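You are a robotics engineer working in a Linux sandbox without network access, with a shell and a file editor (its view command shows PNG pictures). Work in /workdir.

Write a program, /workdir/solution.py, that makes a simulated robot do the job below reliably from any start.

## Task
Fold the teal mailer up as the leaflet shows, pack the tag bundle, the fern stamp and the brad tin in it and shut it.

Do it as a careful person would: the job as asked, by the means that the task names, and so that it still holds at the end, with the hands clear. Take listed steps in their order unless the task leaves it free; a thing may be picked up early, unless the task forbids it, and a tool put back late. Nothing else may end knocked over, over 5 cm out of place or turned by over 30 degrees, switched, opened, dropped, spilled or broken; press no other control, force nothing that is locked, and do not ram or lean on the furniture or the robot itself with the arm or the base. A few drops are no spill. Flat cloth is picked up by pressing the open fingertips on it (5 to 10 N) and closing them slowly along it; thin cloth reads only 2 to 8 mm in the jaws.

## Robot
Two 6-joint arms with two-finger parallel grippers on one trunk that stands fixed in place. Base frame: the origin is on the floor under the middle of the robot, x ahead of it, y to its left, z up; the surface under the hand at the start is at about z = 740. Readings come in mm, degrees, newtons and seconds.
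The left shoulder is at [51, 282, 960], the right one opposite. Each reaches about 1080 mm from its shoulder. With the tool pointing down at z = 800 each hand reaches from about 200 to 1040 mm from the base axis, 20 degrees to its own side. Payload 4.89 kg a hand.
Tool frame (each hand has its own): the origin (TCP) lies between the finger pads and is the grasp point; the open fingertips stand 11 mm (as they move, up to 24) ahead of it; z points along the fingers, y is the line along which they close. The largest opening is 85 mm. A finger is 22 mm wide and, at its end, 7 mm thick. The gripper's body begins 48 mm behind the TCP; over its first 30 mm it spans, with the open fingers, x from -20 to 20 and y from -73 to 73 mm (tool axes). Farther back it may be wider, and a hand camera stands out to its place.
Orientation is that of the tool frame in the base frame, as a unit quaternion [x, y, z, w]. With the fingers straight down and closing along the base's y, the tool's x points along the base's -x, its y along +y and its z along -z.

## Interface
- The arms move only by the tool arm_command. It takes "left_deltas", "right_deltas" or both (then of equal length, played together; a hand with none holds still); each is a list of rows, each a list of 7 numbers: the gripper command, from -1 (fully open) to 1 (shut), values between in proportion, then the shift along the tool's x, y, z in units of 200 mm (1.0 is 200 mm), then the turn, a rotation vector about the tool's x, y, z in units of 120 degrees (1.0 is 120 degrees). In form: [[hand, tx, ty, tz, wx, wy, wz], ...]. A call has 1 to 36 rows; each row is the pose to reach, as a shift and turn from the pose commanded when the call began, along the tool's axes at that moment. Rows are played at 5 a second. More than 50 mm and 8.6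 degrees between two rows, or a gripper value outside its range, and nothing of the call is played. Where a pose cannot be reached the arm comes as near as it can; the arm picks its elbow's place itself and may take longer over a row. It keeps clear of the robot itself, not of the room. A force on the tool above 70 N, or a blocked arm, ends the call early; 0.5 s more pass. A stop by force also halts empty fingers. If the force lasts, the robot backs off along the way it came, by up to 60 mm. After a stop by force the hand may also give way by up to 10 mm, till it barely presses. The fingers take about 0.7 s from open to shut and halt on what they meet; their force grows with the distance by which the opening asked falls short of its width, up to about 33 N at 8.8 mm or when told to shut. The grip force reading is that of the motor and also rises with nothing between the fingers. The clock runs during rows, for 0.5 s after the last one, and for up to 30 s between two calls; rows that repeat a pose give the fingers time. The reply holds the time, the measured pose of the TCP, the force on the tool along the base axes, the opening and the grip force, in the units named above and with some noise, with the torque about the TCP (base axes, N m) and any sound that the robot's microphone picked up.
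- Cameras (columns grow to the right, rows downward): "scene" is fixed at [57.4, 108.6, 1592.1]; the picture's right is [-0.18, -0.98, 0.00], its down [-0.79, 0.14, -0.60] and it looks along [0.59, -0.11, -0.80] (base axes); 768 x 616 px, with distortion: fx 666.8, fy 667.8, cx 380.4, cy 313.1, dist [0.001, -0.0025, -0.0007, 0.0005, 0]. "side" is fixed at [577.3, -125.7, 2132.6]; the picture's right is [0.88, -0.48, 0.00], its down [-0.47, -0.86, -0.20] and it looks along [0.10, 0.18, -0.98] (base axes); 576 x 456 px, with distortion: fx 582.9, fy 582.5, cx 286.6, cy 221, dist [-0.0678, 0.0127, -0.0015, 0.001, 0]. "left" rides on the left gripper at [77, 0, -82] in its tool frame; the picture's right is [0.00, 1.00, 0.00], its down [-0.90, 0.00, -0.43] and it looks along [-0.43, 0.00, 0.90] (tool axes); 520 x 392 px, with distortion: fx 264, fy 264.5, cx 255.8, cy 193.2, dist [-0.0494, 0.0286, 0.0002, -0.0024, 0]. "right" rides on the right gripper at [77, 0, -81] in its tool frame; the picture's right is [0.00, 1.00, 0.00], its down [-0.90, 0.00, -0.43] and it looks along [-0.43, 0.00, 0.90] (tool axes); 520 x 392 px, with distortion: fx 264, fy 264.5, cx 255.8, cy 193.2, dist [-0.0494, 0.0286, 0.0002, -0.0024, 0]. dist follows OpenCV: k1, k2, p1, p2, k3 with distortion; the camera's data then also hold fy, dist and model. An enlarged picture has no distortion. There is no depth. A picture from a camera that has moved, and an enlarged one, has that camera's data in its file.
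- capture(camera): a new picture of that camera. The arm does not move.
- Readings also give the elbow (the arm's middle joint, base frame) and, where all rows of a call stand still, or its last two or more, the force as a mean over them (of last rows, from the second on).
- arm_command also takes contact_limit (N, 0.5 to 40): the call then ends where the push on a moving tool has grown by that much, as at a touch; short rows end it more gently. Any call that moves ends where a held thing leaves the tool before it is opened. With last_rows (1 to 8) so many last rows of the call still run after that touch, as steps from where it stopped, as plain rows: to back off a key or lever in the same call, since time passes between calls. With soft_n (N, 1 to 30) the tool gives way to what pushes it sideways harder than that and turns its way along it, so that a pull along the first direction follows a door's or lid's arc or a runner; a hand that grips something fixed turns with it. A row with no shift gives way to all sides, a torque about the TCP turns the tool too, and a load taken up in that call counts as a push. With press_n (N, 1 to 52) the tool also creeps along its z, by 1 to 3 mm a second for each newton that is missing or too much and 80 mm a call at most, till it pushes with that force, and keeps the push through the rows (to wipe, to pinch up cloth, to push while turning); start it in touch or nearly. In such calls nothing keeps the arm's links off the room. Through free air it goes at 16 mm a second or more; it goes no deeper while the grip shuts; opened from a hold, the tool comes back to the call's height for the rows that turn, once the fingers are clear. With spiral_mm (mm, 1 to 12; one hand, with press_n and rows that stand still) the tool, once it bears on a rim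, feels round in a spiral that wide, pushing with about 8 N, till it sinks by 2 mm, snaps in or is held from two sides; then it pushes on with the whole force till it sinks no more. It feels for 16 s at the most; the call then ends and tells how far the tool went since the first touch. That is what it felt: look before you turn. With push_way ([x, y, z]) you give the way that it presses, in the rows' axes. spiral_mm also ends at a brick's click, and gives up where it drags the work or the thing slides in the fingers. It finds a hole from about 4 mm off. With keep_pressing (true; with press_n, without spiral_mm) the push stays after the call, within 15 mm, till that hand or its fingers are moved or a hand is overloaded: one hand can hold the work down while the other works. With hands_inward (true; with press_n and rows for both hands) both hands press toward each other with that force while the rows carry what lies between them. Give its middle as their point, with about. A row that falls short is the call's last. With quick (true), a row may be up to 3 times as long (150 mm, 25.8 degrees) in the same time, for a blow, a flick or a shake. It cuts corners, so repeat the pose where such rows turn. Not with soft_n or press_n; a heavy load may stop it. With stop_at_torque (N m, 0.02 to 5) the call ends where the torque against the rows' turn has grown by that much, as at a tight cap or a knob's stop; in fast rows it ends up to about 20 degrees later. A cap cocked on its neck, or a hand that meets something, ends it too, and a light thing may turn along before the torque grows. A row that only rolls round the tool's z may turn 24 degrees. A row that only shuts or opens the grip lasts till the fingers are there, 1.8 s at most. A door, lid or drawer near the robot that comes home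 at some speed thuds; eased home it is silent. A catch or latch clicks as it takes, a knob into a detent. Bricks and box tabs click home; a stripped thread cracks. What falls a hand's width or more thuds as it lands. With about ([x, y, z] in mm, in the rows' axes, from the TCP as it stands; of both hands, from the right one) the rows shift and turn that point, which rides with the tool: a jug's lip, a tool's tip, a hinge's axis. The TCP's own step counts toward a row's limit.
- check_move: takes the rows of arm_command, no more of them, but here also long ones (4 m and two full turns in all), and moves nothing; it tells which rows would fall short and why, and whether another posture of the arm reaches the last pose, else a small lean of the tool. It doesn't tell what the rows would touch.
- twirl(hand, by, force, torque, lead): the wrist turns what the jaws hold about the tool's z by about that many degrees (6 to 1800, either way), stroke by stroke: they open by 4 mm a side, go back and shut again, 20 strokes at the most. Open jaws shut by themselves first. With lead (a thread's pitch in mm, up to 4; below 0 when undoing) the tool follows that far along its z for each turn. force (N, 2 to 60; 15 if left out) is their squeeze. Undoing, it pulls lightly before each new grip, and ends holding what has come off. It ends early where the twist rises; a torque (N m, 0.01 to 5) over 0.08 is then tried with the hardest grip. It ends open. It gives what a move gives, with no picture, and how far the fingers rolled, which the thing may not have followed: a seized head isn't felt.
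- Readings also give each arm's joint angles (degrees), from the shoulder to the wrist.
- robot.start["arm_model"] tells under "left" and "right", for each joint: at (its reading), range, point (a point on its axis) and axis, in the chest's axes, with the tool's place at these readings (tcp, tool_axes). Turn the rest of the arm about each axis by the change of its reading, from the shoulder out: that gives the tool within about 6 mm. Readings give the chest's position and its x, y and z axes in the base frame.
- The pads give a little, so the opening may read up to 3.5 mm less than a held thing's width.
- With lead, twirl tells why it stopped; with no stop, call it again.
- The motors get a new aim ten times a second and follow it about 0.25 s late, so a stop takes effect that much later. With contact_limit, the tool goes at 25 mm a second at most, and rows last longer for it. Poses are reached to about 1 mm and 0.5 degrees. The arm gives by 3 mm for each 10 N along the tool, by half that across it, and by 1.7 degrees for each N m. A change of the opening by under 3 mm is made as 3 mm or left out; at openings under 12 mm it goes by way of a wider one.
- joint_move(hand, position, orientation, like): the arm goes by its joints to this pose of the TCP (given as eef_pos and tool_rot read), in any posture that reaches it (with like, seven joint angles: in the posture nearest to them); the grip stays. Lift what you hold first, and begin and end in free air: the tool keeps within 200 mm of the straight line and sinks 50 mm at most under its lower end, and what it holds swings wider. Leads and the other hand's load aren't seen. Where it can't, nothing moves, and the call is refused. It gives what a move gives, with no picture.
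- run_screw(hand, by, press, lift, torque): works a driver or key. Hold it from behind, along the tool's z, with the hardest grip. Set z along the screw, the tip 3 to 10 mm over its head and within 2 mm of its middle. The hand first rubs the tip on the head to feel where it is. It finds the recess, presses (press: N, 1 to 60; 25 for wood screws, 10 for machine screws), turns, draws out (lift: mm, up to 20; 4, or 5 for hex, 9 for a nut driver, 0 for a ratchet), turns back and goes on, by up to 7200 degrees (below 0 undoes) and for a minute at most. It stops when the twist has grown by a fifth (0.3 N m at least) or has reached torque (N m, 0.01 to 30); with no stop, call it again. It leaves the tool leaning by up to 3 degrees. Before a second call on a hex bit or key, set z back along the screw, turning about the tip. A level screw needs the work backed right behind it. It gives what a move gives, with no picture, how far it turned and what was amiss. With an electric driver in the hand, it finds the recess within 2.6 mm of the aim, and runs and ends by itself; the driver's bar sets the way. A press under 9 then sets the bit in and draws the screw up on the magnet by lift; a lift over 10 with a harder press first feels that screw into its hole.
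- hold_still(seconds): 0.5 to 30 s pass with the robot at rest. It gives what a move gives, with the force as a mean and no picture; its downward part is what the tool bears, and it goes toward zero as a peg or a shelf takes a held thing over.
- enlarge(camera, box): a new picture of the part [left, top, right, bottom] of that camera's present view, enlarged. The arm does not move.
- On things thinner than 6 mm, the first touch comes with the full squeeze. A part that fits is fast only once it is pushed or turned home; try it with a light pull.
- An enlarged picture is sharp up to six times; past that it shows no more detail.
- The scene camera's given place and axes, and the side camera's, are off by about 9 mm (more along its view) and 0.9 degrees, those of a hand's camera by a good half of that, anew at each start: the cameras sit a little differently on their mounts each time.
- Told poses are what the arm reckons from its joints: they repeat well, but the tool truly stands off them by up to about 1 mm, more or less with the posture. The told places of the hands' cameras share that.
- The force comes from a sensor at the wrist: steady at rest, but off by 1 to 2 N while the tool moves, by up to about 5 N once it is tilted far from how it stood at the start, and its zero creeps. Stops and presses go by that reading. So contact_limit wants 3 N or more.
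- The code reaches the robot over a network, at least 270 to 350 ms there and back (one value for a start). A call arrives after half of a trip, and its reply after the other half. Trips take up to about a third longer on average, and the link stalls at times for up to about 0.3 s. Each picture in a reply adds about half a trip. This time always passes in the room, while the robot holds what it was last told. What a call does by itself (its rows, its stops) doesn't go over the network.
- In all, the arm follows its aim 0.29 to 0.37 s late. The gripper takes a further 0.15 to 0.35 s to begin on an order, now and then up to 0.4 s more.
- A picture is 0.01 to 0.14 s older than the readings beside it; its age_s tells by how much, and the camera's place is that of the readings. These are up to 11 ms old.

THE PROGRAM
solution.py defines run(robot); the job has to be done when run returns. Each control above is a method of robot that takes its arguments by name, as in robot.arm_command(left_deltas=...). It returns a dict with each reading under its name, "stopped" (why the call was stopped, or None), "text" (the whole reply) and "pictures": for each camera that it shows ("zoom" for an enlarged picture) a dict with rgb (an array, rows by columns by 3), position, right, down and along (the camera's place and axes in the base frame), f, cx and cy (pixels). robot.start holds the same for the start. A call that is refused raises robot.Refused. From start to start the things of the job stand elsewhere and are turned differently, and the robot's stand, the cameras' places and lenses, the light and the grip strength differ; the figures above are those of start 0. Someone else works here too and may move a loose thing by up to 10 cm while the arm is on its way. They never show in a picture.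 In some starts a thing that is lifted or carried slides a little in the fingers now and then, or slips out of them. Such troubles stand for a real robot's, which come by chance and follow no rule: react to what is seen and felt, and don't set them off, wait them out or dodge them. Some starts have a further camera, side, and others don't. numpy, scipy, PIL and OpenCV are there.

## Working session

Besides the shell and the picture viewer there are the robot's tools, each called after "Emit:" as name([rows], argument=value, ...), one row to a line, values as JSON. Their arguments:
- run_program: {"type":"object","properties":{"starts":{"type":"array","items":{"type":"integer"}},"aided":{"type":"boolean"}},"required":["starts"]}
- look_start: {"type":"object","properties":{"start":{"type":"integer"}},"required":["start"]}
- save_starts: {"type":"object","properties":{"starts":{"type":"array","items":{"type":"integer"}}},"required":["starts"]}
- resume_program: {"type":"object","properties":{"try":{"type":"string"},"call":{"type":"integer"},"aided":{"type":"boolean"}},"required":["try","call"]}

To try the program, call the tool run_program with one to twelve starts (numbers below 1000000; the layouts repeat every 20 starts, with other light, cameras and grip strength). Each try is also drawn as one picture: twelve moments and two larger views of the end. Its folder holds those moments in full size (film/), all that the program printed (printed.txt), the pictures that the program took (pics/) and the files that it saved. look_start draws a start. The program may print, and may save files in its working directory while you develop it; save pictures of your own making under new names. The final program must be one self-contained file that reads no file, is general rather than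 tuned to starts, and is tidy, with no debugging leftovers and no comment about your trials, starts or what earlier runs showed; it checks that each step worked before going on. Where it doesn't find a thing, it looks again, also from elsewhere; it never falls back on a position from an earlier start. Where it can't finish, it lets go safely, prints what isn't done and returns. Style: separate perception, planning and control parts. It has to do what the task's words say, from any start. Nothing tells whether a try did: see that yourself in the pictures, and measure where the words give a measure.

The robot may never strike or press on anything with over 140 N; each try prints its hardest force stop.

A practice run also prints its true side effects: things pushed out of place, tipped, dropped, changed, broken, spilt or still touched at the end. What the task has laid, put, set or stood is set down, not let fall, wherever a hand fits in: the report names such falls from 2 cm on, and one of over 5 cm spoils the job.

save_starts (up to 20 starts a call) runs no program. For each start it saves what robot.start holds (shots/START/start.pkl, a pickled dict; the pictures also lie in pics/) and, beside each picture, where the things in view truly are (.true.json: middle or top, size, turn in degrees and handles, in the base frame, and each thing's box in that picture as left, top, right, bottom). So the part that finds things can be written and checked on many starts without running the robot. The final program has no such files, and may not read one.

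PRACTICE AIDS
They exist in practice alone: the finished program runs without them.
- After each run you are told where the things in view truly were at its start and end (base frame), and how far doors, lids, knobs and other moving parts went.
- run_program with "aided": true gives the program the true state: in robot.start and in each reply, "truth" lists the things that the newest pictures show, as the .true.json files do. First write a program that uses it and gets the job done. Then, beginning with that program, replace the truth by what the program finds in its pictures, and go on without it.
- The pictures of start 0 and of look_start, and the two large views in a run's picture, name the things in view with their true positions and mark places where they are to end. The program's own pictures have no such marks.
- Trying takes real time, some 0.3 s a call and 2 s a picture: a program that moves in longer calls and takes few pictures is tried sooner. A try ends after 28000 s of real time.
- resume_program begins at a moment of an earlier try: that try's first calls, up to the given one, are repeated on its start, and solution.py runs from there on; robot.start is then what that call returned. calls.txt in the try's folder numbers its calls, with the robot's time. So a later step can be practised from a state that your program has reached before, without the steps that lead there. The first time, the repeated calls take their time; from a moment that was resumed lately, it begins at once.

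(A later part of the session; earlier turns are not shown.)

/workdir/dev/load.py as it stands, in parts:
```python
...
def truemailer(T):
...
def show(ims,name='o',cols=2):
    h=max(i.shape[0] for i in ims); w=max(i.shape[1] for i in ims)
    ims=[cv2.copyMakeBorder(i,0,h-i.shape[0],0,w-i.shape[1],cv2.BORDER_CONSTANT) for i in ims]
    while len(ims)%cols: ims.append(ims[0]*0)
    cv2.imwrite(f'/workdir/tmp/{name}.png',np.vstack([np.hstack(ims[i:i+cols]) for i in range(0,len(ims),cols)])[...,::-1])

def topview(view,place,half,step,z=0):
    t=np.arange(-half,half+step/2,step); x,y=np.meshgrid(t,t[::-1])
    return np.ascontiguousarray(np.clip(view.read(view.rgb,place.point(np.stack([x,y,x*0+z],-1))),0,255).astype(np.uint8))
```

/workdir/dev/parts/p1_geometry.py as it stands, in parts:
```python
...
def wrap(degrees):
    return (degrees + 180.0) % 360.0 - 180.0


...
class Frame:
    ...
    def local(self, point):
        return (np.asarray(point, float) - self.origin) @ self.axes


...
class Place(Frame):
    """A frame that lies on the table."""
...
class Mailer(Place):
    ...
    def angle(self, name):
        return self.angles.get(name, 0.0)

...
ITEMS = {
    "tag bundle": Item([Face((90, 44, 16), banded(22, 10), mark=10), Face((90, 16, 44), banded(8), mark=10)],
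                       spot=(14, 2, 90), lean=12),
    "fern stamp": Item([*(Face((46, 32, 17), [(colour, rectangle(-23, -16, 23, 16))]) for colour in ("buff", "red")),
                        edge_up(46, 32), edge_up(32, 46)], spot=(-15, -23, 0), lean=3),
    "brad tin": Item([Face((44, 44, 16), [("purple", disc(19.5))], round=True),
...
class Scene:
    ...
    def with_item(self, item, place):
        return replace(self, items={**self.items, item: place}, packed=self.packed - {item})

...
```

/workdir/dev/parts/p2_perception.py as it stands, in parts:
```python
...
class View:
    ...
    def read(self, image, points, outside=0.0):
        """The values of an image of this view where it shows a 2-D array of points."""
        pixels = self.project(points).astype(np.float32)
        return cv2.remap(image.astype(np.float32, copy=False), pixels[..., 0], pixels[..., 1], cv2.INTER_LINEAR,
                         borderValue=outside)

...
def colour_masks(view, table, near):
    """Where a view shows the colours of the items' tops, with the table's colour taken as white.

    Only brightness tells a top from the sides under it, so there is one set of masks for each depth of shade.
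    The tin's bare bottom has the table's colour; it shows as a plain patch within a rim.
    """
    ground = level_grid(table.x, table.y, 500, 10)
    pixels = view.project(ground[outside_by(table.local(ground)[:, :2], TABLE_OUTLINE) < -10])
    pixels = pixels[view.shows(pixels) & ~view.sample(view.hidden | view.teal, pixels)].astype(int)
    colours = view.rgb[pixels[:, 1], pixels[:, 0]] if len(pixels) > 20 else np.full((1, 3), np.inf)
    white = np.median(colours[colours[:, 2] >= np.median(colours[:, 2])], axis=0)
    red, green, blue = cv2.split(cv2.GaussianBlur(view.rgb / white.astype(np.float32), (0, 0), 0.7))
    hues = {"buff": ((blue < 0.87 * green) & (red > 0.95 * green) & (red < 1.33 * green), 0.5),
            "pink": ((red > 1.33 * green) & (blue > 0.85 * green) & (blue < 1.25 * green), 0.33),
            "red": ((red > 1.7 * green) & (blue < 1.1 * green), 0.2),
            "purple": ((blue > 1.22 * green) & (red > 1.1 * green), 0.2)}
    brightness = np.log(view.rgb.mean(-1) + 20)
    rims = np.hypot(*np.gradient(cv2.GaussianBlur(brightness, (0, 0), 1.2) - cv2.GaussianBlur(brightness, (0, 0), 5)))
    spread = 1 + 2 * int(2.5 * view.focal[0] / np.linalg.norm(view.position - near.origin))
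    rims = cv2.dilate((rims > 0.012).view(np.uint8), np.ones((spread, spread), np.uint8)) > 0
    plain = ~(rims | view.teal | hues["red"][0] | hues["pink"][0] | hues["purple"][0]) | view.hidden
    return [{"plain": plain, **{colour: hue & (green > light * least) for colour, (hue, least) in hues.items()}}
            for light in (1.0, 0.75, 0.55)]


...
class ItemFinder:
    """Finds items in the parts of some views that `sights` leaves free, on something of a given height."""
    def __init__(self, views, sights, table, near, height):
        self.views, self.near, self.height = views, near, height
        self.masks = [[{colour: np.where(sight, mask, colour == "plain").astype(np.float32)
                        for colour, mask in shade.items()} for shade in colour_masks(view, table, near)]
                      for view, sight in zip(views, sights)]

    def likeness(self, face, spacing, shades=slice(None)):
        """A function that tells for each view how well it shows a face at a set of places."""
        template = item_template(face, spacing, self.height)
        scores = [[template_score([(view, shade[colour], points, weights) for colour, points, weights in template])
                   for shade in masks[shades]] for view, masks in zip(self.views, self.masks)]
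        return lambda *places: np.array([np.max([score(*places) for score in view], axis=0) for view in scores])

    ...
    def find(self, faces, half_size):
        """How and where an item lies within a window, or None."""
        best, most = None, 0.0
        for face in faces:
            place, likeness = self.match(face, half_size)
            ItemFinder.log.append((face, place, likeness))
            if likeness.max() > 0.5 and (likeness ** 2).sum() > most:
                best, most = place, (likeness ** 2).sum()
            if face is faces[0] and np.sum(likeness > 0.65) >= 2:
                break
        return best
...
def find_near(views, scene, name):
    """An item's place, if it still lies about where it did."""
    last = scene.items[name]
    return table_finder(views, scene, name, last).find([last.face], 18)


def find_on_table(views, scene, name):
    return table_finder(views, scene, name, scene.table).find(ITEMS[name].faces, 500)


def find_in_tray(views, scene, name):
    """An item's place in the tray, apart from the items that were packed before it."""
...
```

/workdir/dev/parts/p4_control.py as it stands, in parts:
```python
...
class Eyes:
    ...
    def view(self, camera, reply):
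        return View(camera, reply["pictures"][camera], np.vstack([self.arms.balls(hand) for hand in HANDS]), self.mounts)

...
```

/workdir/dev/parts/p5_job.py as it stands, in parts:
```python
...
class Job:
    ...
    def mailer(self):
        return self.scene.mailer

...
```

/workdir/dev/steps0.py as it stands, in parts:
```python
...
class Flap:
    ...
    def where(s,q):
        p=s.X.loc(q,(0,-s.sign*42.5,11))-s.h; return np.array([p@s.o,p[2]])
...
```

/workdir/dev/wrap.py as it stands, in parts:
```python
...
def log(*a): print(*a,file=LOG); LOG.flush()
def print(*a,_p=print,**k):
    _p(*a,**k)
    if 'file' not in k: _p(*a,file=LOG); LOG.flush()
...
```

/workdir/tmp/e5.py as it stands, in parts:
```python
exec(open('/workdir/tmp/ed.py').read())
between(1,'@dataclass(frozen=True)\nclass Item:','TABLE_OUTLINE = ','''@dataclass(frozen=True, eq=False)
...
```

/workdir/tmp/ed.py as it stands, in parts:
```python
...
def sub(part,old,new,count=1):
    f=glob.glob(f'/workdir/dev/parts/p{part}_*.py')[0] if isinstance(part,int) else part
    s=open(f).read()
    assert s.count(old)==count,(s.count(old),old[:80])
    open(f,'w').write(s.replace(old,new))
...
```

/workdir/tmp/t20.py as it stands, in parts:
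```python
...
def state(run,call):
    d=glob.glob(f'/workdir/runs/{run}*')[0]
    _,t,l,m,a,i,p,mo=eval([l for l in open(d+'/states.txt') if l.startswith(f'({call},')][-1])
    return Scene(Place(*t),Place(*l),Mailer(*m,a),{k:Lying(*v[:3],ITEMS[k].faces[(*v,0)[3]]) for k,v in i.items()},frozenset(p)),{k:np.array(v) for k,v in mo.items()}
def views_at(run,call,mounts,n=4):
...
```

```bash
cd /workdir; cat tmp/t20.py; echo ------; cat tmp/t43.py; echo ------; cat tmp/t44.py; echo -----; cat tmp/t41.py; echo -----; cat dev/load.py; echo ----; cat dev/wrap.py; echo ----; cat dev/build.py; ls runs* 2>/dev/null | tail -30; ls
```

```text
exec(open('/workdir/dev/load.py').read())
def state(run,call):
    d=glob.glob(f'/workdir/runs/{run}*')[0]
    _,t,l,m,a,i,p,mo=eval([l for l in open(d+'/states.txt') if l.startswith(f'({call},')][-1])
    return Scene(Place(*t),Place(*l),Mailer(*m,a),{k:Lying(*v[:3],ITEMS[k].faces[(*v,0)[3]]) for k,v in i.items()},frozenset(p)),{k:np.array(v) for k,v in mo.items()}
def views_at(run,call,mounts,n=4):
    d=glob.glob(f'/workdir/runs/{run}*')[0]; V_=[];T={}
    for c in range(call-n+1,call+1):
        if not os.path.exists(f'{d}/c{c:04d}.pkl'): continue
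        r=pickle.load(open(f'{d}/c{c:04d}.pkl','rb'))
        for cam,p in r['pictures'].items(): V_.append(View(cam,p,balls_of(r),mounts))
        t=r.get('truth',[]); t=t['things'] if isinstance(t,dict) else t
        T.update({x['name']:x for x in t})
    return V_,T
def short(n): return n[0].upper() if isinstance(n,str) else ''.join(w[0] for w in n[0].split())+'LR'[n[1]>0]
def cmp(m,M): return f"err {M.local(m.origin)[:2]} {wrap(m.yaw-M.yaw):.2f} "+' '.join(f'{short(n)}={m.angle(n):.0f}/{M.angles.get(n,np.nan):.0f}' for n in m.angles if abs(m.angle(n))>2)
------
exec(open('/workdir/tmp/t20.py').read())
def rep(tag,name,f,T):
    ItemFinder.log.clear(); t=time.time(); p=f(); t=time.time()-t
    e=lambda p:np.hypot(p.x-T[name]['centre'][0],p.y-T[name]['centre'][1])
    print(tag,name,'tilt',T[name]['tilt'],'->',None if p is None else (ITEMS[name].faces.index(p.face),round(e(p),1),round(wrap(p.yaw-T[name]['yaw']))),f'{t:.1f}s',' | '.join(f'{ITEMS[name].faces.index(a)} d={e(b):.0f} {c}' for a,b,c in ItemFinder.log if a in ITEMS[name].faces))
if __name__=='__main__':
  sc,mo=state('060_start51',376)
  for call,name in ((391,'fern stamp'),(406,'fern stamp'),(420,'brad tin'),(433,'brad tin'),(449,'brad tin'),(449,'fern stamp')):
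    V_,T=views_at('062_start51',call,mo,7); V_=V_[-4:]
    s=replace(sc,items={k:Lying(*T[k]['centre'][:2],T[k]['yaw'],ITEMS[k].faces[0]) for k in ITEMS if k!=name and k in T})
    rep(call,name,lambda:find_on_table(V_,s,name),T)
  sc,mo=state('060_start50',458); V_,T=views_at('060_start50',458,mo)
  rep('50','fern stamp',lambda:find_on_table(V_,sc,'fern stamp'),T)
  rep('50 tray','fern stamp',lambda:find_in_tray(V_,sc,'fern stamp'),T)
  rep('50 tray','brad tin',lambda:find_in_tray(V_,sc,'brad tin'),T)
------
exec(open('/workdir/tmp/t20.py').read())
sc,mo=state('060_start51',376); name='brad tin'
V_,T=views_at('062_start51',449,mo,7); V_=V_[-4:]
s=replace(sc,items={k:Lying(*T[k]['centre'][:2],T[k]['yaw'],ITEMS[k].faces[0]) for k in ITEMS if k!=name and k in T})
F=table_finder(V_,s,name,s.table); p=Place(*T[name]['centre'][:2],0)
print(F.likeness(ITEMS[name].faces[1],2.5)(p.origin[None],p.axes).T, T[name])
ims=[]
for v,m in zip(V_,F.masks):
    im=np.clip(v.rgb,0,255).astype(np.uint8).copy(); im[m[0]['plain']==0]//=2; im[m[0]['plain']==0,2]=255
    cv2.polylines(im,[v.project(p.point([(*c,16) for c in disc(18)])).astype(np.int32)],True,(255,0,0),1); ims.append(im)
show(ims)
-----
exec(open('/workdir/tmp/t20.py').read())
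run,call=sys.argv[1],int(sys.argv[2])
sc,mo=state(run,call)
n=int(sys.argv[3]) if len(sys.argv)>3 else 4
V_,T=views_at(run,call,mo,n)
for k in ITEMS:
    if k in T: print(k,T[k]['centre'],T[k]['yaw'],T[k]['tilt'],sc.item_places().get(k))
ims=[]
for v in V_:
    im=np.clip(v.rgb,0,255).astype(np.uint8).copy()
    for k,p in sc.item_places().items():
        q=v.project(p.point([(*c,ITEMS[k].size[2]) for c in ITEMS[k].outline]))
        cv2.polylines(im,[q.astype(np.int32)],True,(255,255,0),1)
    ims.append(im)
show(ims,cols=2)
-----
import glob,pickle,json,time,sys,os
for f in sorted(glob.glob('/workdir/dev/parts/p*.py')): exec(compile(open(f).read(),f,'exec'))
np.set_printoptions(precision=2,suppress=True,linewidth=200)
def start(n): return pickle.load(open(f'/workdir/shots/{n}/start.pkl','rb'))
def truth(n):
    T={}
    for c in ('left','right','side','scene'):
        f=f'/workdir/shots/{n}/pics/000_{c}.true.json'
        if os.path.exists(f): T.update({x['name']:x for x in json.load(open(f))['things']})
    return T
def balls_of(r):
    return np.vstack([body_balls(h,np.delete(np.array([r[h+'_joint angles']],float),2,1),[min(85,r[h+'_opening'])])[0] for h in HANDS])
def truemailer(T):
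    A=[];B=[]
    ref={'teal mailer':(0,0),'teal mailer front wall':(0,-51.5),'teal mailer back wall':(0,51.5),'teal mailer left outer wall':(-88.2,0),'teal mailer right outer wall':(88.2,0)}
    flat=all(abs(t.get('now',0))<1 for t in T.values())
    if flat: ref.update({'teal mailer lid':(0,118.5),'teal mailer tuck flap':(0,218.3),'teal mailer left inner wall':(-162.1,0),'teal mailer right inner wall':(162.1,0),'teal mailer left wall top':(-155.2,0),'teal mailer right wall top':(155.2,0)})
    for k,p in ref.items():
        if k in T: A.append(p); B.append(T[k].get('pivot',T[k]['centre'])[:2])
    A=np.array(A,float);B=np.array(B,float)
    ax=[np.degrees(np.arctan2(T[k]['axis'][1],T[k]['axis'][0]))+d for k,d in (('teal mailer back wall',0),('teal mailer front wall',180),('teal mailer left outer wall',-90),('teal mailer right outer wall',90)) if k in T]
    if 'teal mailer' in T: ax.append(T['teal mailer']['yaw'])
    yaw=ax[0]+np.mean([wrap(a-ax[0]) for a in ax])
    if len(A)>3:
        a=A-A.mean(0);b=B-B.mean(0); y2=np.degrees(np.arctan2((a[:,0]*b[:,1]-a[:,1]*b[:,0]).sum(),(a*b).sum())); yaw+=wrap(y2-yaw)*(0.9 if flat else 0.6)
    c=(B-A@turn(UP,yaw)[:2,:2].T).mean(0)
    N={'front wall':'front','back wall':'back','lid':'lid','tuck flap':'tuck'}
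    for s,n in ((-1,'left'),(1,'right')): N.update({n+' front ear':('front ear',s),n+' back ear':('back ear',s),n+' lid wing':('wing',s),n+' outer wall':('outer',s),n+' wall top':('top',s),n+' inner wall':('inner',s)})
    return Mailer(c[0],c[1],yaw,{v:T['teal mailer '+k]['now'] for k,v in N.items() if 'teal mailer '+k in T})
def overlay(view,mailer,scale=2,matches=None):
    im=cv2.resize(np.clip(view.rgb*np.where(view.hidden,.6,1)[...,None]+view.hidden[...,None]*np.array([50,0,0]),0,255).astype(np.uint8),None,fx=scale,fy=scale,interpolation=cv2.INTER_CUBIC)
    fr=mailer.panels; fc=near_faces(view,mailer)
    for n,F in fr.items():
        p=(np.clip(view.project(F.point(OUTLINES[n]+fc[n])),-1e4,1e4)+.5)*scale-.5
        cv2.polylines(im,[(p*16).astype(np.int32)],True,(255,255,0),1,cv2.LINE_AA,4)
    for n,l,nr,f in matches or []:
        p=view.project(fr[n].point(l)); p=p+(f-dot(p,nr))[:,None]*nr
        for q in (p+.5)*scale-.5: cv2.circle(im,(int(q[0]*16),int(q[1]*16)),20,(255,0,0),-1,cv2.LINE_AA,4)
    return im
def show(ims,name='o',cols=2):
    h=max(i.shape[0] for i in ims); w=max(i.shape[1] for i in ims)
    ims=[cv2.copyMakeBorder(i,0,h-i.shape[0],0,w-i.shape[1],cv2.BORDER_CONSTANT) for i in ims]
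    while len(ims)%cols: ims.append(ims[0]*0)
    cv2.imwrite(f'/workdir/tmp/{name}.png',np.vstack([np.hstack(ims[i:i+cols]) for i in range(0,len(ims),cols)])[...,::-1])

def topview(view,place,half,step,z=0):
    t=np.arange(-half,half+step/2,step); x,y=np.meshgrid(t,t[::-1])
    return np.ascontiguousarray(np.clip(view.read(view.rgb,place.point(np.stack([x,y,x*0+z],-1))),0,255).astype(np.uint8))
----

# ---------------- development wrapper ----------------
import pickle,time as _time,traceback
THR=0.9
LOG=open('log.txt','w'); np.set_printoptions(precision=1,suppress=True,linewidth=200)
def log(*a): print(*a,file=LOG); LOG.flush()
def print(*a,_p=print,**k):
    _p(*a,**k)
    if 'file' not in k: _p(*a,file=LOG); LOG.flush()
class Proxy:
    def __init__(s,r): s.r=r; s.start=r.start; s.Refused=r.Refused; s.n=RESUME[0] if RESUME else 0; s.T={}; s.t=0; s.job=None; s.last={}; s.see(r.start)
    def see(s,r):
        t=r.get('truth',[]); t=t['things'] if isinstance(t,dict) else t
        s.T.update({x['name']:x for x in t}); s.t=r.get('time_s',s.t)
    def __getattr__(s,k):
        def f(**kw):
            r=getattr(s.r,k)(**kw); s.n+=1; s.see(r)
            if r.get('stopped'): log(f'   #{s.n} STOP',r['stopped'][:110])
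            for l in r['text'].split('\n'):
                if 'heard' in l or 'short' in l or 'reach' in l: log(f'   #{s.n}',l[:160])
            if 'would meet' in r['text'] and k=='arm_command':
                a,b=[body_balls(h,np.delete(np.array([r[h+'_joint angles']],float),2,1),[min(85,r[h+'_opening'])])[0] for h in HANDS]
                g=cdist(a[:,:3],b[:,:3])-a[:,3:]-b[:,3]; i,j=np.unravel_index(g.argmin(),g.shape); log('      gap',g.min().round(1),i,j,r['left_joint angles'],r['right_joint angles'])
            if VERBOSE and k!='capture' and s.job and s.job.mailer and re.search(VERBOSE,s.job.doing):
                m=s.job.mailer; h=[x for x in HANDS if x+'_deltas' in kw]; M=true_mailer(s.T); t=''
                for x in h:
                    P=Pose(np.array(r[x+'_eef_pos']),Rotation.from_quat(r[x+'_tool_rot']).as_matrix(),min(85,r[x+'_opening']))
                    t+=f"{x[0]} {m.local(P.tips())} o{r[x+'_opening']:.1f} F{np.array(r[x+'_contact_force'])@m.axes} oF{np.array(r[other(x)+'_contact_force'])@m.axes}"
                if M:
                    t+=f' box{m.local(M.origin)[:2]}{wrap(M.yaw-m.yaw):.1f} '+' '.join(f'{short(n)}={a:.1f}' for n,a in M.angles.items() if abs(a-s.last.get(n,0))>THR)
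                    s.last.update({n:a for n,a in M.angles.items() if abs(a-s.last.get(n,0))>THR})
                    for it in ITEMS:
                        if it in s.job.doing and it in s.T: t+=f" {m.local(s.T[it]['centre'])} {wrap(s.T[it]['yaw']-m.yaw):.0f} {s.T[it]['tilt']}"
                log(f'      .{s.n}',t)
            if k=='capture' and SAVE: pickle.dump({**s.job.arms.reply,**r},open(f'c{s.n:04d}.pkl','wb'))
            return r
        return f
NAMES={'front wall':'front','back wall':'back','lid':'lid','tuck flap':'tuck'}
for _s,_n in ((-1,'left'),(1,'right')): NAMES.update({_n+' front ear':('front ear',_s),_n+' back ear':('back ear',_s),_n+' lid wing':('wing',_s),_n+' outer wall':('outer',_s),_n+' wall top':('top',_s),_n+' inner wall':('inner',_s)})
def short(n): return n[0].upper() if isinstance(n,str) else ''.join(w[0] for w in n[0].split())+'LR'[n[1]>0]
def true_mailer(T):
    A=[];B=[]
    for k,p in {'teal mailer':(0,0),'teal mailer front wall':(0,-51.5),'teal mailer back wall':(0,51.5),'teal mailer left outer wall':(-88.2,0),'teal mailer right outer wall':(88.2,0)}.items():
        if k in T: A.append(p); B.append(T[k].get('pivot',T[k]['centre'])[:2])
    if not A: return None
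    ax=[np.degrees(np.arctan2(T[k]['axis'][1],T[k]['axis'][0]))+d for k,d in (('teal mailer back wall',0),('teal mailer front wall',180),('teal mailer left outer wall',-90),('teal mailer right outer wall',90)) if k in T]
    if 'teal mailer' in T: ax.append(T['teal mailer']['yaw'])
    yaw=ax[0]+np.mean([wrap(a-ax[0]) for a in ax]); c=(np.array(B)-np.array(A)@turn(UP,yaw)[:2,:2].T).mean(0)
    return Mailer(c[0],c[1],yaw,{v:T['teal mailer '+k]['now'] for k,v in NAMES.items() if 'teal mailer '+k in T})
class DevJob(Job):
    def __init__(s,robot): s.p=robot; s.doing=''; s.count=0; Job.__init__(s,robot); robot.job=s
    def report(s,tag,full=True):
        m=s.mailer; M=true_mailer(s.p.T); e=''
        if M: e=f'err {M.local(m.origin)[:2]} {wrap(m.yaw-M.yaw):.1f} '
        if full: e+=' '.join(f'{short(n)}={m.angle(n):.0f}'+(f'/{M.angle(n):.0f}' if M and n in M.angles else '') for n in PANELS if abs(m.angle(n))>2 or (M and abs(M.angle(n))>2))
        log(f'{tag} #{s.p.n} t={s.p.t:.0f}',e)
    def locate(s,views,hinges=()):
        b=s.mailer; Job.locate(s,views,hinges); s.ov=overlap(views,s.mailer)
    def aimed(s,grip):
        try: return Job.aimed(s,grip)
        finally: s.report(f'   aim moved={s.mailer.distance(grip.mailer):.1f} ov={s.ov:.2f}',isinstance(grip,(SideGrip,LidGrip)))
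    def state(s):
        pl=lambda p:(round(float(p.x),2),round(float(p.y),2),round(float(p.yaw),2))
        open('states.txt','a').write(repr((s.p.n,pl(s.scene.table),pl(s.scene.leaflet),pl(s.mailer),{k:round(float(v),1) for k,v in s.mailer.angles.items()},{k:(*pl(v),ITEMS[k].faces.index(v.face)) for k,v in s.scene.items.items()},sorted(s.scene.packed),{k:[round(float(x),3) for x in v] for k,v in s.eyes.mounts.items()}))+'\n')
    def survey(s):
        if RESUME:
            _,t,l,m,a,i,p,mo=RESUME; s.scene=Scene(Place(*t),Place(*l),Mailer(*m,a),{k:Lying(*v[:3],ITEMS[k].faces[(*v,0)[3]]) for k,v in i.items()},frozenset(p)); s.eyes.mounts.update({k:np.array(v) for k,v in mo.items()}); s.eyes.fixed=[k for k in mo if k not in HANDS]
            for h in HANDS:
                if s.arms.aim[h].opening>82: s.arms.aim[h]=s.arms.aim[h].opened(OPEN)
            return
        Job.survey(s); s.report('survey'); s.state()
        log('   mounts',{k:v for k,v in s.eyes.mounts.items()})
    def inspect(s,expected):
        Job.inspect(s,expected); s.report(f'  inspect ov={s.ov:.2f}'); s.state()
        M=true_mailer(s.p.T)
        if M and 'pack' in s.doing: log('   packed',[(M.local(s.p.T[k]['centre']),round(wrap(s.p.T[k]['yaw']-M.yaw)),s.p.T[k]['tilt']) for k in ITEMS if k in s.scene.packed and k in s.p.T])
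    def do(s,plan):
        s.doing=str(plan.step or 'slide'); s.count+=1
        if (UNTIL and re.search(UNTIL,s.doing)) or s.count>STEPS: raise Lost('until')
        log(f'{plan.step or "slide to "+str(np.array([*s.scene.table.local(plan.work.places[-1].origin)[:2],wrap(plan.work.places[-1].yaw-s.scene.table.yaw)]))} [{plan.hand} slack {plan.slack:.0f}] #{s.p.n} real={_time.time()-T0:.0f}')
        Job.do(s,plan)
_run=run; _Job=Job
def run(robot):
    global T0
    T0=_time.time(); job=DevJob(Proxy(robot))
    try:
        job.survey(); job.work(); print('DONE')
    except Exception as e:
        print('ENDED',repr(e)[:200]); log(traceback.format_exc()[-900:] if not isinstance(e,Lost) else '')
def begin(robot,doing='x'):
    global T0
    T0=_time.time(); job=DevJob(Proxy(robot)); job.survey(); job.doing=doing
    return job
def usetruth(job):
    job.eyes.look(); M=true_mailer(job.p.T); job.note(mailer=replace(M,angles={**job.mailer.angles,**M.angles}))
----
#!/usr/bin/env python3
"""build.py [final] [run=NNN call=N] [save] [until=text]"""
import sys,glob
a=dict((x.split('=',1)+[True])[:2] for x in sys.argv[1:])
s=''.join(open(f).read().rstrip('\n')+'\n\n\n' for f in sorted(glob.glob('/workdir/dev/parts/p*.py'))).rstrip('\n')+'\n'
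if 'final' not in a:
    R=None
    if 'run' in a:
        d=glob.glob(f"/workdir/runs/{a['run']}*")[0]
        R=[l.strip() for l in open(d+'/states.txt') if l.startswith(f"({a['call']},")][-1]
        if 'at' in a: R='('+a['at']+R[R.index(','):]
    s+=f"\nRESUME={R}\nSAVE={'save' in a}\nUNTIL={a.get('until')!r}\nVERBOSE={a.get('v')!r}\nSTEPS={a.get('steps',99)}\n"+open('/workdir/dev/wrap.py').read()
    if 'extra' in a: s+=open('/workdir/dev/'+a['extra']).read()
compile(s,'solution.py','exec'); open('/workdir/solution.py','w').write(s)
052_start30
052_start31
052_start32
053_start28
054_start28
055_start28
056_start28
057_start28
058_start27
058_start29
058_start31
058_start34
058_start35
058_start38
059_start38
060_start40
060_start41
060_start42
060_start43
060_start44
060_start45
060_start46
060_start47
060_start48
060_start49
060_start50
060_start51
061_start51
062_start51
063_start48
dev
log.txt
pics
runs
shots
solution.py
start0
tmp
```

```bash
cd /workdir; cat > tmp/t45.py <<'E'
exec(open('/workdir/tmp/t20.py').read())
sc,mo=state('060_start51',376); name='brad tin'
ims=[]
for call in (420,433,449):
    V_,T=views_at('062_start51',call,mo,7); V_=V_[-4:]
    p=Place(*T[name]['centre'][:2],0); print(call,T[name],[v.camera for v in V_])
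    ims+=[topview(v,p,60,0.5,16) for v in V_]
show(ims,cols=4)
E
python3 tmp/t45.py
```

```text
420 {'name': 'brad tin', 'centre': [698.0, -138.0, 762.0], 'size': [44.0, 44.0, 16.0], 'yaw': -130.0, 'tilt': 82, 'foot_top_z': [732.0, 792.0]} ['right', 'right', 'scene', 'side']
433 {'name': 'brad tin', 'centre': [704.0, -135.0, 757.0], 'size': [44.0, 44.0, 16.0], 'yaw': -151.0, 'tilt': 151, 'foot_top_z': [736.0, 779.0]} ['right', 'right', 'scene', 'side']
449 {'name': 'brad tin', 'centre': [700.0, -156.0, 748.0], 'size': [44.0, 44.0, 16.0], 'yaw': -123.0, 'tilt': 180, 'foot_top_z': [740.0, 756.0]} ['right', 'right', 'scene', 'side']
```

View /workdir/tmp/o.png

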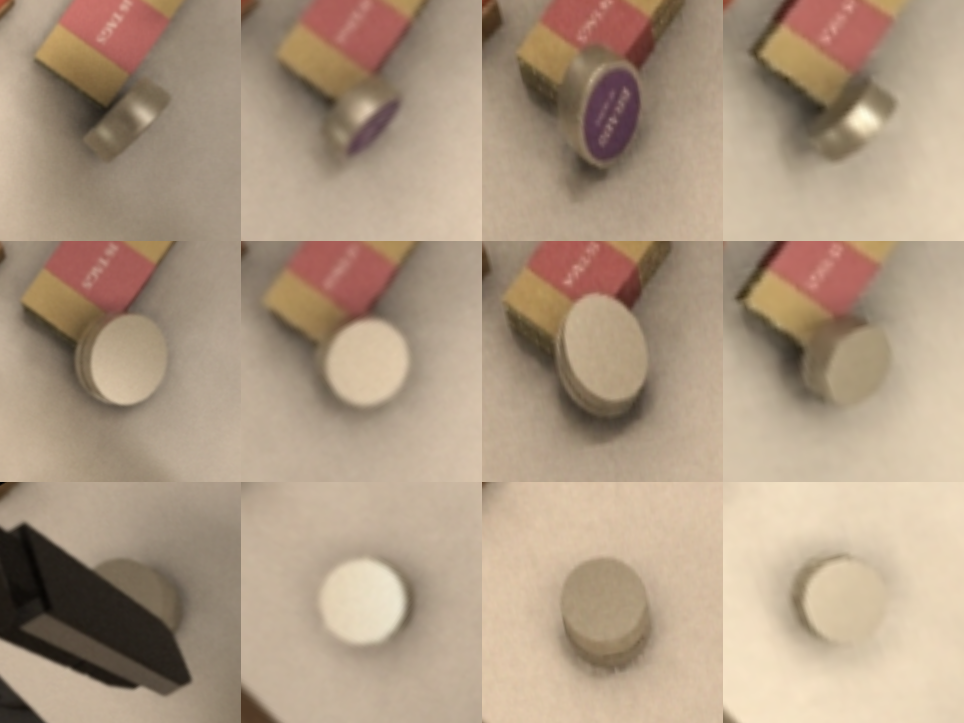

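```bash
cd /workdir; cat tmp/ed.py; cat > tmp/e6.py <<'E'
exec(open('/workdir/tmp/ed.py').read())
sub('p2_perception','''    brightness = np.log(view.rgb.mean(-1) + 20)
    rims = np.hypot(*np.gradient(cv2.GaussianBlur(brightness, (0, 0), 1.2) - cv2.GaussianBlur(brightness, (0, 0), 5)))
    spread = 1 + 2 * int(2.5 * view.focal[0] / np.linalg.norm(view.position - near.origin))
    rims = cv2.dilate((rims > 0.012).view(np.uint8), np.ones((spread, spread), np.uint8)) > 0
''','''    slope = np.hypot(*np.gradient(cv2.GaussianBlur(np.log(view.rgb.mean(-1) + 20), (0, 0), 0.8)))
    spread = 1 + 2 * int(1.5 * view.focal[0] / np.linalg.norm(view.position - near.origin))
    rims = cv2.dilate((slope > 0.017).view(np.uint8), np.ones((spread, spread), np.uint8)) > 0
''')
sub('p2_perception','''            if likeness.max() > 0.5 and (likeness ** 2).sum() > most:
''','''            if np.sum(likeness > 0.5) >= (1 if face is faces[0] else 2) and (likeness ** 2).sum() > most:
''')
E
sed -n 1,20p tmp/ed.py >/dev/null; python3 tmp/e6.py; python3 tmp/t44.py
```

```text
import glob
def sub(part,old,new,count=1):
    f=glob.glob(f'/workdir/dev/parts/p{part}_*.py')[0] if isinstance(part,int) else part
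    s=open(f).read()
    assert s.count(old)==count,(s.count(old),old[:80])
    open(f,'w').write(s.replace(old,new))
def between(part,a,b,new):
    f=glob.glob(f'/workdir/dev/parts/p{part}_*.py')[0]
    s=open(f).read(); assert s.count(a)==1,(s.count(a),a); i=s.index(a); j=s.index(b,i+len(a)) if b else len(s)
    open(f,'w').write(s[:i]+new+s[j:])
[[0.19 0.35 0.53 0.23]] {'name': 'brad tin', 'centre': [700.0, -156.0, 748.0], 'size': [44.0, 44.0, 16.0], 'yaw': -123.0, 'tilt': 180, 'foot_top_z': [740.0, 756.0]}Traceback (most recent call last):
  File "/workdir/tmp/e6.py", line 2, in <module>
    sub('p2_perception','''    brightness = np.log(view.rgb.mean(-1) + 20)
    ~~~^^^^^^^^^^^^^^^^^^^^^^^^^^^^^^^^^^^^^^^^^^^^^^^^^^^^^^^^^^^^^^^^^^^
        rims = np.hypot(*np.gradient(cv2.GaussianBlur(brightness, (0, 0), 1.2) - cv2.GaussianBlur(brightness, (0, 0), 5)))
        ^^^^^^^^^^^^^^^^^^^^^^^^^^^^^^^^^^^^^^^^^^^^^^^^^^^^^^^^^^^^^^^^^^^^^^^^^^^^^^^^^^^^^^^^^^^^^^^^^^^^^^^^^^^^^^^^^^
    ...<4 lines>...
        rims = cv2.dilate((slope > 0.017).view(np.uint8), np.ones((spread, spread), np.uint8)) > 0
        ^^^^^^^^^^^^^^^^^^^^^^^^^^^^^^^^^^^^^^^^^^^^^^^^^^^^^^^^^^^^^^^^^^^^^^^^^^^^^^^^^^^^^^^^^^
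    ''')
    ^^^^
  File "<string>", line 4, in sub
FileNotFoundError: [Errno 2] No such file or directory: 'p2_perception'
```

```bash
cd /workdir; sed -i "s/'p2_perception'/2/" tmp/e6.py; python3 tmp/e6.py; python3 tmp/t44.py; python3 tmp/t43.py
```

```text
[[0.12 0.93 0.89 0.6 ]] {'name': 'brad tin', 'centre': [700.0, -156.0, 748.0], 'size': [44.0, 44.0, 16.0], 'yaw': -123.0, 'tilt': 180, 'foot_top_z': [740.0, 756.0]}
391 fern stamp tilt 90 -> (2, np.float64(4.4), -180) 31.7s 0 d=6 [0.47 0.53 0.56 0.38] | 1 d=1 [0.19 0.   0.   0.15] | 2 d=4 [0.79 0.76 0.57 0.75] | 3 d=6 [ 0.69  0.56 -0.14  0.58]
406 fern stamp tilt 180 -> (1, np.float64(1.2), -180) 31.7s 0 d=22 [0.02 0.01 0.36 0.01] | 1 d=1 [0.92 0.75 0.89 0.76] | 2 d=38 [0.   0.   0.48 0.01] | 3 d=505 [0.   0.   0.24 0.  ]
420 brad tin tilt 82 -> None 0.7s 0 d=6 [0.   0.02 0.31 0.  ] | 1 d=21 [0.42 0.42 0.07 0.45]
433 brad tin tilt 151 -> (1, np.float64(3.1), 106) 0.7s 0 d=569 [0. 0. 0. 0.] | 1 d=3 [0.64 0.69 0.44 0.4 ]
449 brad tin tilt 180 -> (1, np.float64(1.4), 78) 0.7s 0 d=555 [0. 0. 0. 0.] | 1 d=1 [0.15 0.93 0.93 0.62]
449 fern stamp tilt 180 -> (1, np.float64(1.9), -180) 30.9s 0 d=209 [0.2  0.   0.47 0.  ] | 1 d=2 [0.   0.75 0.89 0.73] | 2 d=208 [0.69 0.   0.51 0.  ] | 3 d=213 [0.7  0.   0.63 0.  ]
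50 fern stamp tilt 180 -> (1, np.float64(1.9), -179) 29.9s 0 d=26 [0.   0.   0.38 0.16] | 1 d=2 [0.86 0.   0.84 0.77] | 2 d=286 [0.58 0.   0.   0.  ] | 3 d=266 [0.58 0.   0.   0.  ]
50 tray fern stamp tilt 180 -> None 6.2s 0 d=189 [0.09 0.01 0.   0.03] | 1 d=234 [0. 0. 0. 0.] | 2 d=173 [0.   0.24 0.   0.16] | 3 d=172 [0.15 0.18 0.   0.17]
50 tray brad tin tilt 0 -> None 6.2s 0 d=357 [0. 0. 0. 0.] | 1 d=255 [0.36 0.38 0.18 0.  ]
```

View /workdir/tmp/o.png

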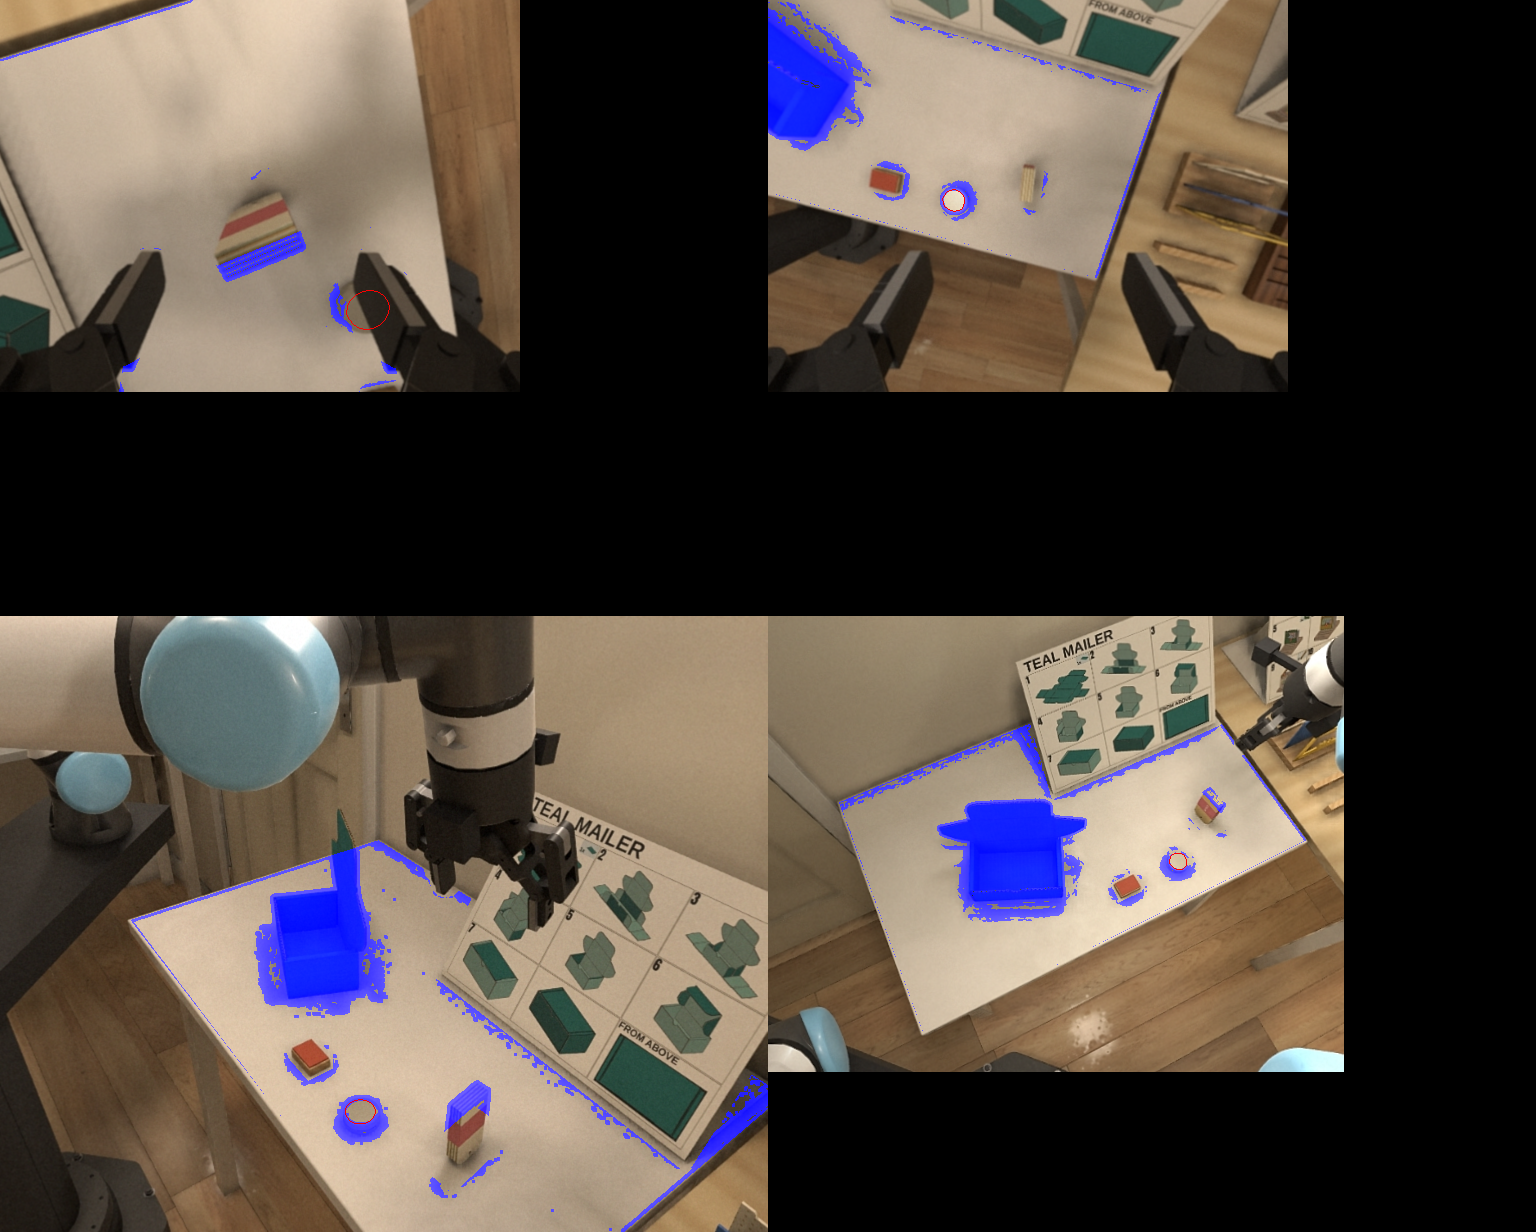

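```bash
cd /workdir; cat > tmp/t46.py <<'E'
exec(open('/workdir/tmp/t20.py').read())
for n in map(int,sys.argv[1:]):
    run=f'060_start{n}'; lines=[eval(l) for l in open(f'/workdir/runs/{run}/states.txt')]
    calls=[l[0] for l in lines]; out=[];errs=[];prev=set()
    for idx,call in enumerate(calls):
        sc,mo=state(run,call); V_,T=views_at(run,call,mo,len(mo))
        if len(V_)<3: continue
        M=truemailer(T)
        inside={k for k in ITEMS if k in T and np.abs(M.local(T[k]['centre'])[:2]/(80,50)).max()<1 and M.angle('back')>80}
        if idx%3==0 or sc.packed:
          for k in sc.items:
            if k not in T: continue
            ItemFinder.log.clear(); p=find_near(V_,sc,k); d=np.hypot(sc.items[k].x-T[k]['centre'][0],sc.items[k].y-T[k]['centre'][1])
            if p is None: out.append(f'  near {call} {k} MISS (true off {d:.0f}) {ItemFinder.log[-1][2]}')
            else:
                e=np.hypot(p.x-T[k]['centre'][0],p.y-T[k]['centre'][1]); errs.append(e)
                if e>4: out.append(f'  near {call} {k} err {e:.0f} {ItemFinder.log[-1][2]}')
        if set(sc.packed)!=prev or (sc.mailer.angle(('outer',1))>80 and sc.mailer.angle(('outer',-1))>80 and len(sc.packed)<3):
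            names=list(ITEMS); k=names[max(len(sc.packed)-1,0)]
            for k in names[max(len(sc.packed)-1,0):len(sc.packed)+1]:
                ItemFinder.log.clear(); p=find_in_tray(V_,sc,k)
                L=[x for x in ItemFinder.log if x[0] in ITEMS[k].faces]
                ok=(p is not None)==(k in inside)
                out.append(f"  tray {call} {k} {'ok ' if ok else 'WRONG'} in={k in inside} "+(f"face{ITEMS[k].faces.index(p.face)} e={np.hypot(p.x-T[k]['centre'][0],p.y-T[k]['centre'][1]):.0f} " if p and k in T else '')+' '.join(str(np.sort(x[2])[::-1][:2]) for x in L))
        prev=set(sc.packed)
    print(run,'near n',len(errs),'max',np.max(errs).round(1)); print('\n'.join(out),flush=True)
E
(python3 tmp/t46.py 40 41 42 43 44 45 > tmp/a.txt 2>&1 &) ; python3 tmp/t46.py 46 47 48 49 50 51 > tmp/b.txt 2>&1; sleep 20; cat tmp/a.txt tmp/b.txt | cut -c1-150
```

```text
060_start40 near n 14 max 2.5
  tray 382 tag bundle ok  in=False [0.03 0.  ] [0.06 0.02]
  tray 412 tag bundle WRONG in=False face0 e=0 [0.96 0.94]
  tray 412 fern stamp ok  in=False [0.02 0.01] [0. 0.] [0.08 0.02] [0.07 0.03]
  tray 431 tag bundle WRONG in=False face0 e=0 [0.96 0.94]
  tray 431 fern stamp ok  in=False [0.06 0.02] [0. 0.] [0.12 0.05] [0.17 0.  ]
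  tray 447 fern stamp ok  in=False [0.04 0.02] [0. 0.] [0.09 0.05] [0.11 0.03]
  tray 447 brad tin ok  in=False [0. 0.] [0.43 0.39]
  tray 471 brad tin WRONG in=False face0 e=2 [0.9 0.9]
060_start41 near n 12 max 3.6
  tray 381 tag bundle ok  in=False [0.03 0.  ] [0.1  0.01]
  tray 411 tag bundle WRONG in=False face0 e=4 [0.94 0.93]
  tray 411 fern stamp ok  in=False [0.1 0. ] [0. 0.] [0.21 0.  ] [0.2  0.01]
  tray 436 fern stamp WRONG in=False face0 e=1 [0.98 0.95]
  tray 436 brad tin ok  in=False [0. 0.] [0.44 0.43]
  tray 460 brad tin WRONG in=False face0 e=2 [0.91 0.77]
060_start42 near n 12 max 2.2
  tray 379 tag bundle ok  in=False [0.03 0.  ] [0.07 0.01]
  tray 408 tag bundle WRONG in=False face0 e=2 [0.96 0.94]
  tray 408 fern stamp ok  in=False [0.06 0.01] [0. 0.] [0.12 0.05] [0.18 0.02]
  tray 433 fern stamp WRONG in=False face0 e=1 [0.96 0.95]
  tray 433 brad tin ok  in=False [0. 0.] [0.44 0.43]
  tray 458 brad tin WRONG in=False face0 e=0 [0.9  0.85]
060_start43 near n 9 max 2.5
  tray 361 tag bundle ok  in=False [0.04 0.01] [0.08 0.01]
  tray 390 tag bundle WRONG in=False face0 e=3 [0.94 0.93]
  tray 390 fern stamp ok  in=False [0.09 0.  ] [0. 0.] [0.19 0.01] [0.34 0.  ]
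  tray 415 fern stamp WRONG in=False face0 e=1 [0.98 0.97]
  tray 415 brad tin ok  in=False [0. 0.] [0.43 0.41]
  tray 440 brad tin WRONG in=False face0 e=1 [0.91 0.85]
060_start44 near n 7 max 5.3
  near 108 fern stamp MISS (true off 407) [0. 0. 0. 0.]
  near 108 brad tin err 5 [0.8 0.  0.  0. ]
  near 208 fern stamp MISS (true off 429) [0. 0. 0. 0.]
  near 208 brad tin err 4 [0.78 0.   0.   0.  ]
  near 376 fern stamp MISS (true off 413) [0. 0. 0. 0.]
  tray 376 tag bundle ok  in=False [0.02 0.  ] [0.06 0.01]
  near 406 fern stamp MISS (true off 398) [0. 0. 0. 0.]
  tray 406 tag bundle WRONG in=False face0 e=2 [0.96 0.93]
  tray 406 fern stamp ok  in=False [0.05 0.01] [0. 0.] [0.11 0.03] [0.11 0.04]
060_start45 near n 12 max 2.5
  tray 407 tag bundle ok  in=False [0.03 0.  ] [0.08 0.01]
  tray 435 tag bundle WRONG in=False face0 e=1 [0.94 0.93]
  tray 435 fern stamp ok  in=False [0.07 0.06] [0. 0.] [0.18 0.  ] [0.12 0.08]
  tray 459 fern stamp WRONG in=False face0 e=0 [0.97 0.96]
  tray 459 brad tin ok  in=False [0. 0.] [0.41 0.41]
  tray 483 brad tin WRONG in=False face0 e=1 [0.89 0.87]
060_start46 near n 9 max 2.7
  tray 360 tag bundle ok  in=False [0.04 0.  ] [0.13 0.  ]
  tray 389 tag bundle WRONG in=False face0 e=1 [0.95 0.94]
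  tray 389 fern stamp ok  in=False [0.06 0.  ] [0. 0.] [0.12 0.  ] [0.15 0.  ]
  tray 417 fern stamp WRONG in=False face0 e=1 [0.99 0.97]
  tray 417 brad tin ok  in=False [0. 0.] [0.47 0.44]
  tray 443 brad tin WRONG in=False face0 e=1 [0.89 0.78]
060_start47 near n 9 max 3.5
  tray 370 tag bundle ok  in=False [0.01 0.  ] [0.02 0.  ]
  tray 400 tag bundle WRONG in=False face0 e=1 [0.97 0.96]
  tray 400 fern stamp ok  in=False [0.01 0.  ] [0. 0.] [0.02 0.  ] [0.04 0.  ]
  tray 424 fern stamp WRONG in=False face0 e=1 [0.99 0.98]
  tray 424 brad tin ok  in=False [0. 0.] [0.51 0.45]
  tray 451 brad tin WRONG in=False face0 e=1 [0.93 0.83]
060_start48 near n 6 max 2.5
  near 122 fern stamp MISS (true off 439) [0. 0. 0. 0.]
  near 208 fern stamp MISS (true off 440) [0.09 0.   0.   0.  ]
  near 370 fern stamp MISS (true off 433) [0. 0. 0. 0.]
060_start49 near n 12 max 2.7
  tray 357 tag bundle ok  in=False [0.02 0.  ] [0.04 0.  ]
  tray 373 tag bundle ok  in=False [0.02 0.  ] [0.05 0.01]
  tray 402 tag bundle WRONG in=False face0 e=2 [0.95 0.93]
  tray 402 fern stamp ok  in=False [0.05 0.  ] [0. 0.] [0.11 0.  ] [0.1 0. ]
  tray 427 fern stamp WRONG in=False face0 e=1 [0.98 0.96]
  tray 427 brad tin ok  in=False [0. 0.] [0.43 0.42]
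  tray 452 brad tin WRONG in=False face0 e=1 [0.91 0.88]
060_start50 near n 17 max 2.6
  tray 382 tag bundle ok  in=False [0.04 0.02] [0.09 0.04]
  tray 411 tag bundle WRONG in=False face0 e=3 [0.95 0.92]
  tray 411 fern stamp ok  in=False [0.15 0.06] [0. 0.] [0.29 0.15] [0.26 0.19]
  tray 430 tag bundle WRONG in=False face0 e=3 [0.95 0.91]
  tray 430 fern stamp ok  in=False [0.11 0.07] [0. 0.] [0.22 0.15] [0.17 0.15]
  near 446 fern stamp MISS (true off 291) [0.   0.   0.01 0.02]
  tray 446 tag bundle WRONG in=False face0 e=3 [0.93 0.92]
  tray 446 fern stamp ok  in=False [0.12 0.06] [0. 0.] [0.24 0.14] [0.17 0.16]
  near 458 fern stamp MISS (true off 290) [0.01 0.   0.   0.02]
  tray 458 tag bundle WRONG in=False face0 e=2 [0.94 0.91]
  tray 458 fern stamp ok  in=False [0.09 0.03] [0. 0.] [0.24 0.16] [0.18 0.17]
  near 470 fern stamp MISS (true off 290) [0.   0.   0.   0.04]
  tray 470 tag bundle WRONG in=False face0 e=3 [0.96 0.91]
  tray 470 fern stamp ok  in=False [0.13 0.06] [0. 0.] [0.27 0.13] [0.29 0.16]
  near 483 fern stamp MISS (true off 290) [0.   0.   0.   0.03]
  tray 483 tag bundle WRONG in=False face0 e=3 [0.96 0.9 ]
  tray 483 fern stamp ok  in=False [0.13 0.07] [0. 0.] [0.26 0.16] [0.28 0.18]
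060_start51 near n 12 max 1.6
  tray 376 tag bundle ok  in=False [0.03 0.02] [0.09 0.04]
  tray 406 tag bundle WRONG in=False face0 e=2 [0.96 0.93]
  tray 406 fern stamp ok  in=False [0.04 0.03] [0. 0.] [0.09 0.04] [0.21 0.14]
  tray 431 fern stamp WRONG in=False face0 e=0 [0.98 0.98]
  tray 431 brad tin ok  in=False [0. 0.] [0.43 0.42]
  tray 456 brad tin WRONG in=False face0 e=1 [0.92 0.9 ]
```

```bash
cd /workdir; cat > tmp/e7.py <<'E'
exec(open('/workdir/tmp/ed.py').read())
sub(2,'''    plain = ~(rims | view.teal | hues["red"][0] | hues["pink"][0] | hues["purple"][0]) | view.hidden
''','''    plain = ~(rims | view.teal | hues["red"][0] | hues["pink"][0] | hues["purple"][0])
''')
sub(2,'''        self.masks = [[{colour: np.where(sight, mask, colour == "plain").astype(np.float32)
''','''        self.masks = [[{colour: np.where(sight & ~view.hidden, mask, 0.5 * (colour == "plain")).astype(np.float32)
''')
E
python3 tmp/e7.py
cat > tmp/t47.py <<'E'
exec(open('/workdir/tmp/t43.py').read().split("if __name__")[0])
for n in map(int,sys.argv[1:]):
    run=f'060_start{n}'; call=eval(open(f'/workdir/runs/{run}/states.txt').readline())[0]
    sc,mo=state(run,call); V_,T=views_at(run,call,mo,call); sc=replace(sc,items={})
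    for k in ITEMS:
        ItemFinder.log.clear(); t=time.time(); p=find_on_table(V_,sc,k)
        print(n,len(V_),k,p and (ITEMS[k].faces.index(p.face),round(np.hypot(p.x-T[k]['centre'][0],p.y-T[k]['centre'][1]),1),round(wrap(p.yaw-T[k]['yaw']))),[np.sort(x[2])[::-1][:4] for x in ItemFinder.log],f'{time.time()-t:.0f}s',flush=True)
        if p: sc=sc.with_item(k,p)
E
(python3 tmp/t47.py 40 41 42 43 44 45 > tmp/a.txt 2>&1 &) ; python3 tmp/t47.py 46 47 48 49 50 51 > tmp/b.txt 2>&1; sleep 15; cat tmp/a.txt tmp/b.txt | sed 's/np.float64//; s/array//g' | cut -c1-150
```

```text
Still running in the background as job /tmp/bash_jobs.1000/804025c5b884 (pid 8801).
```

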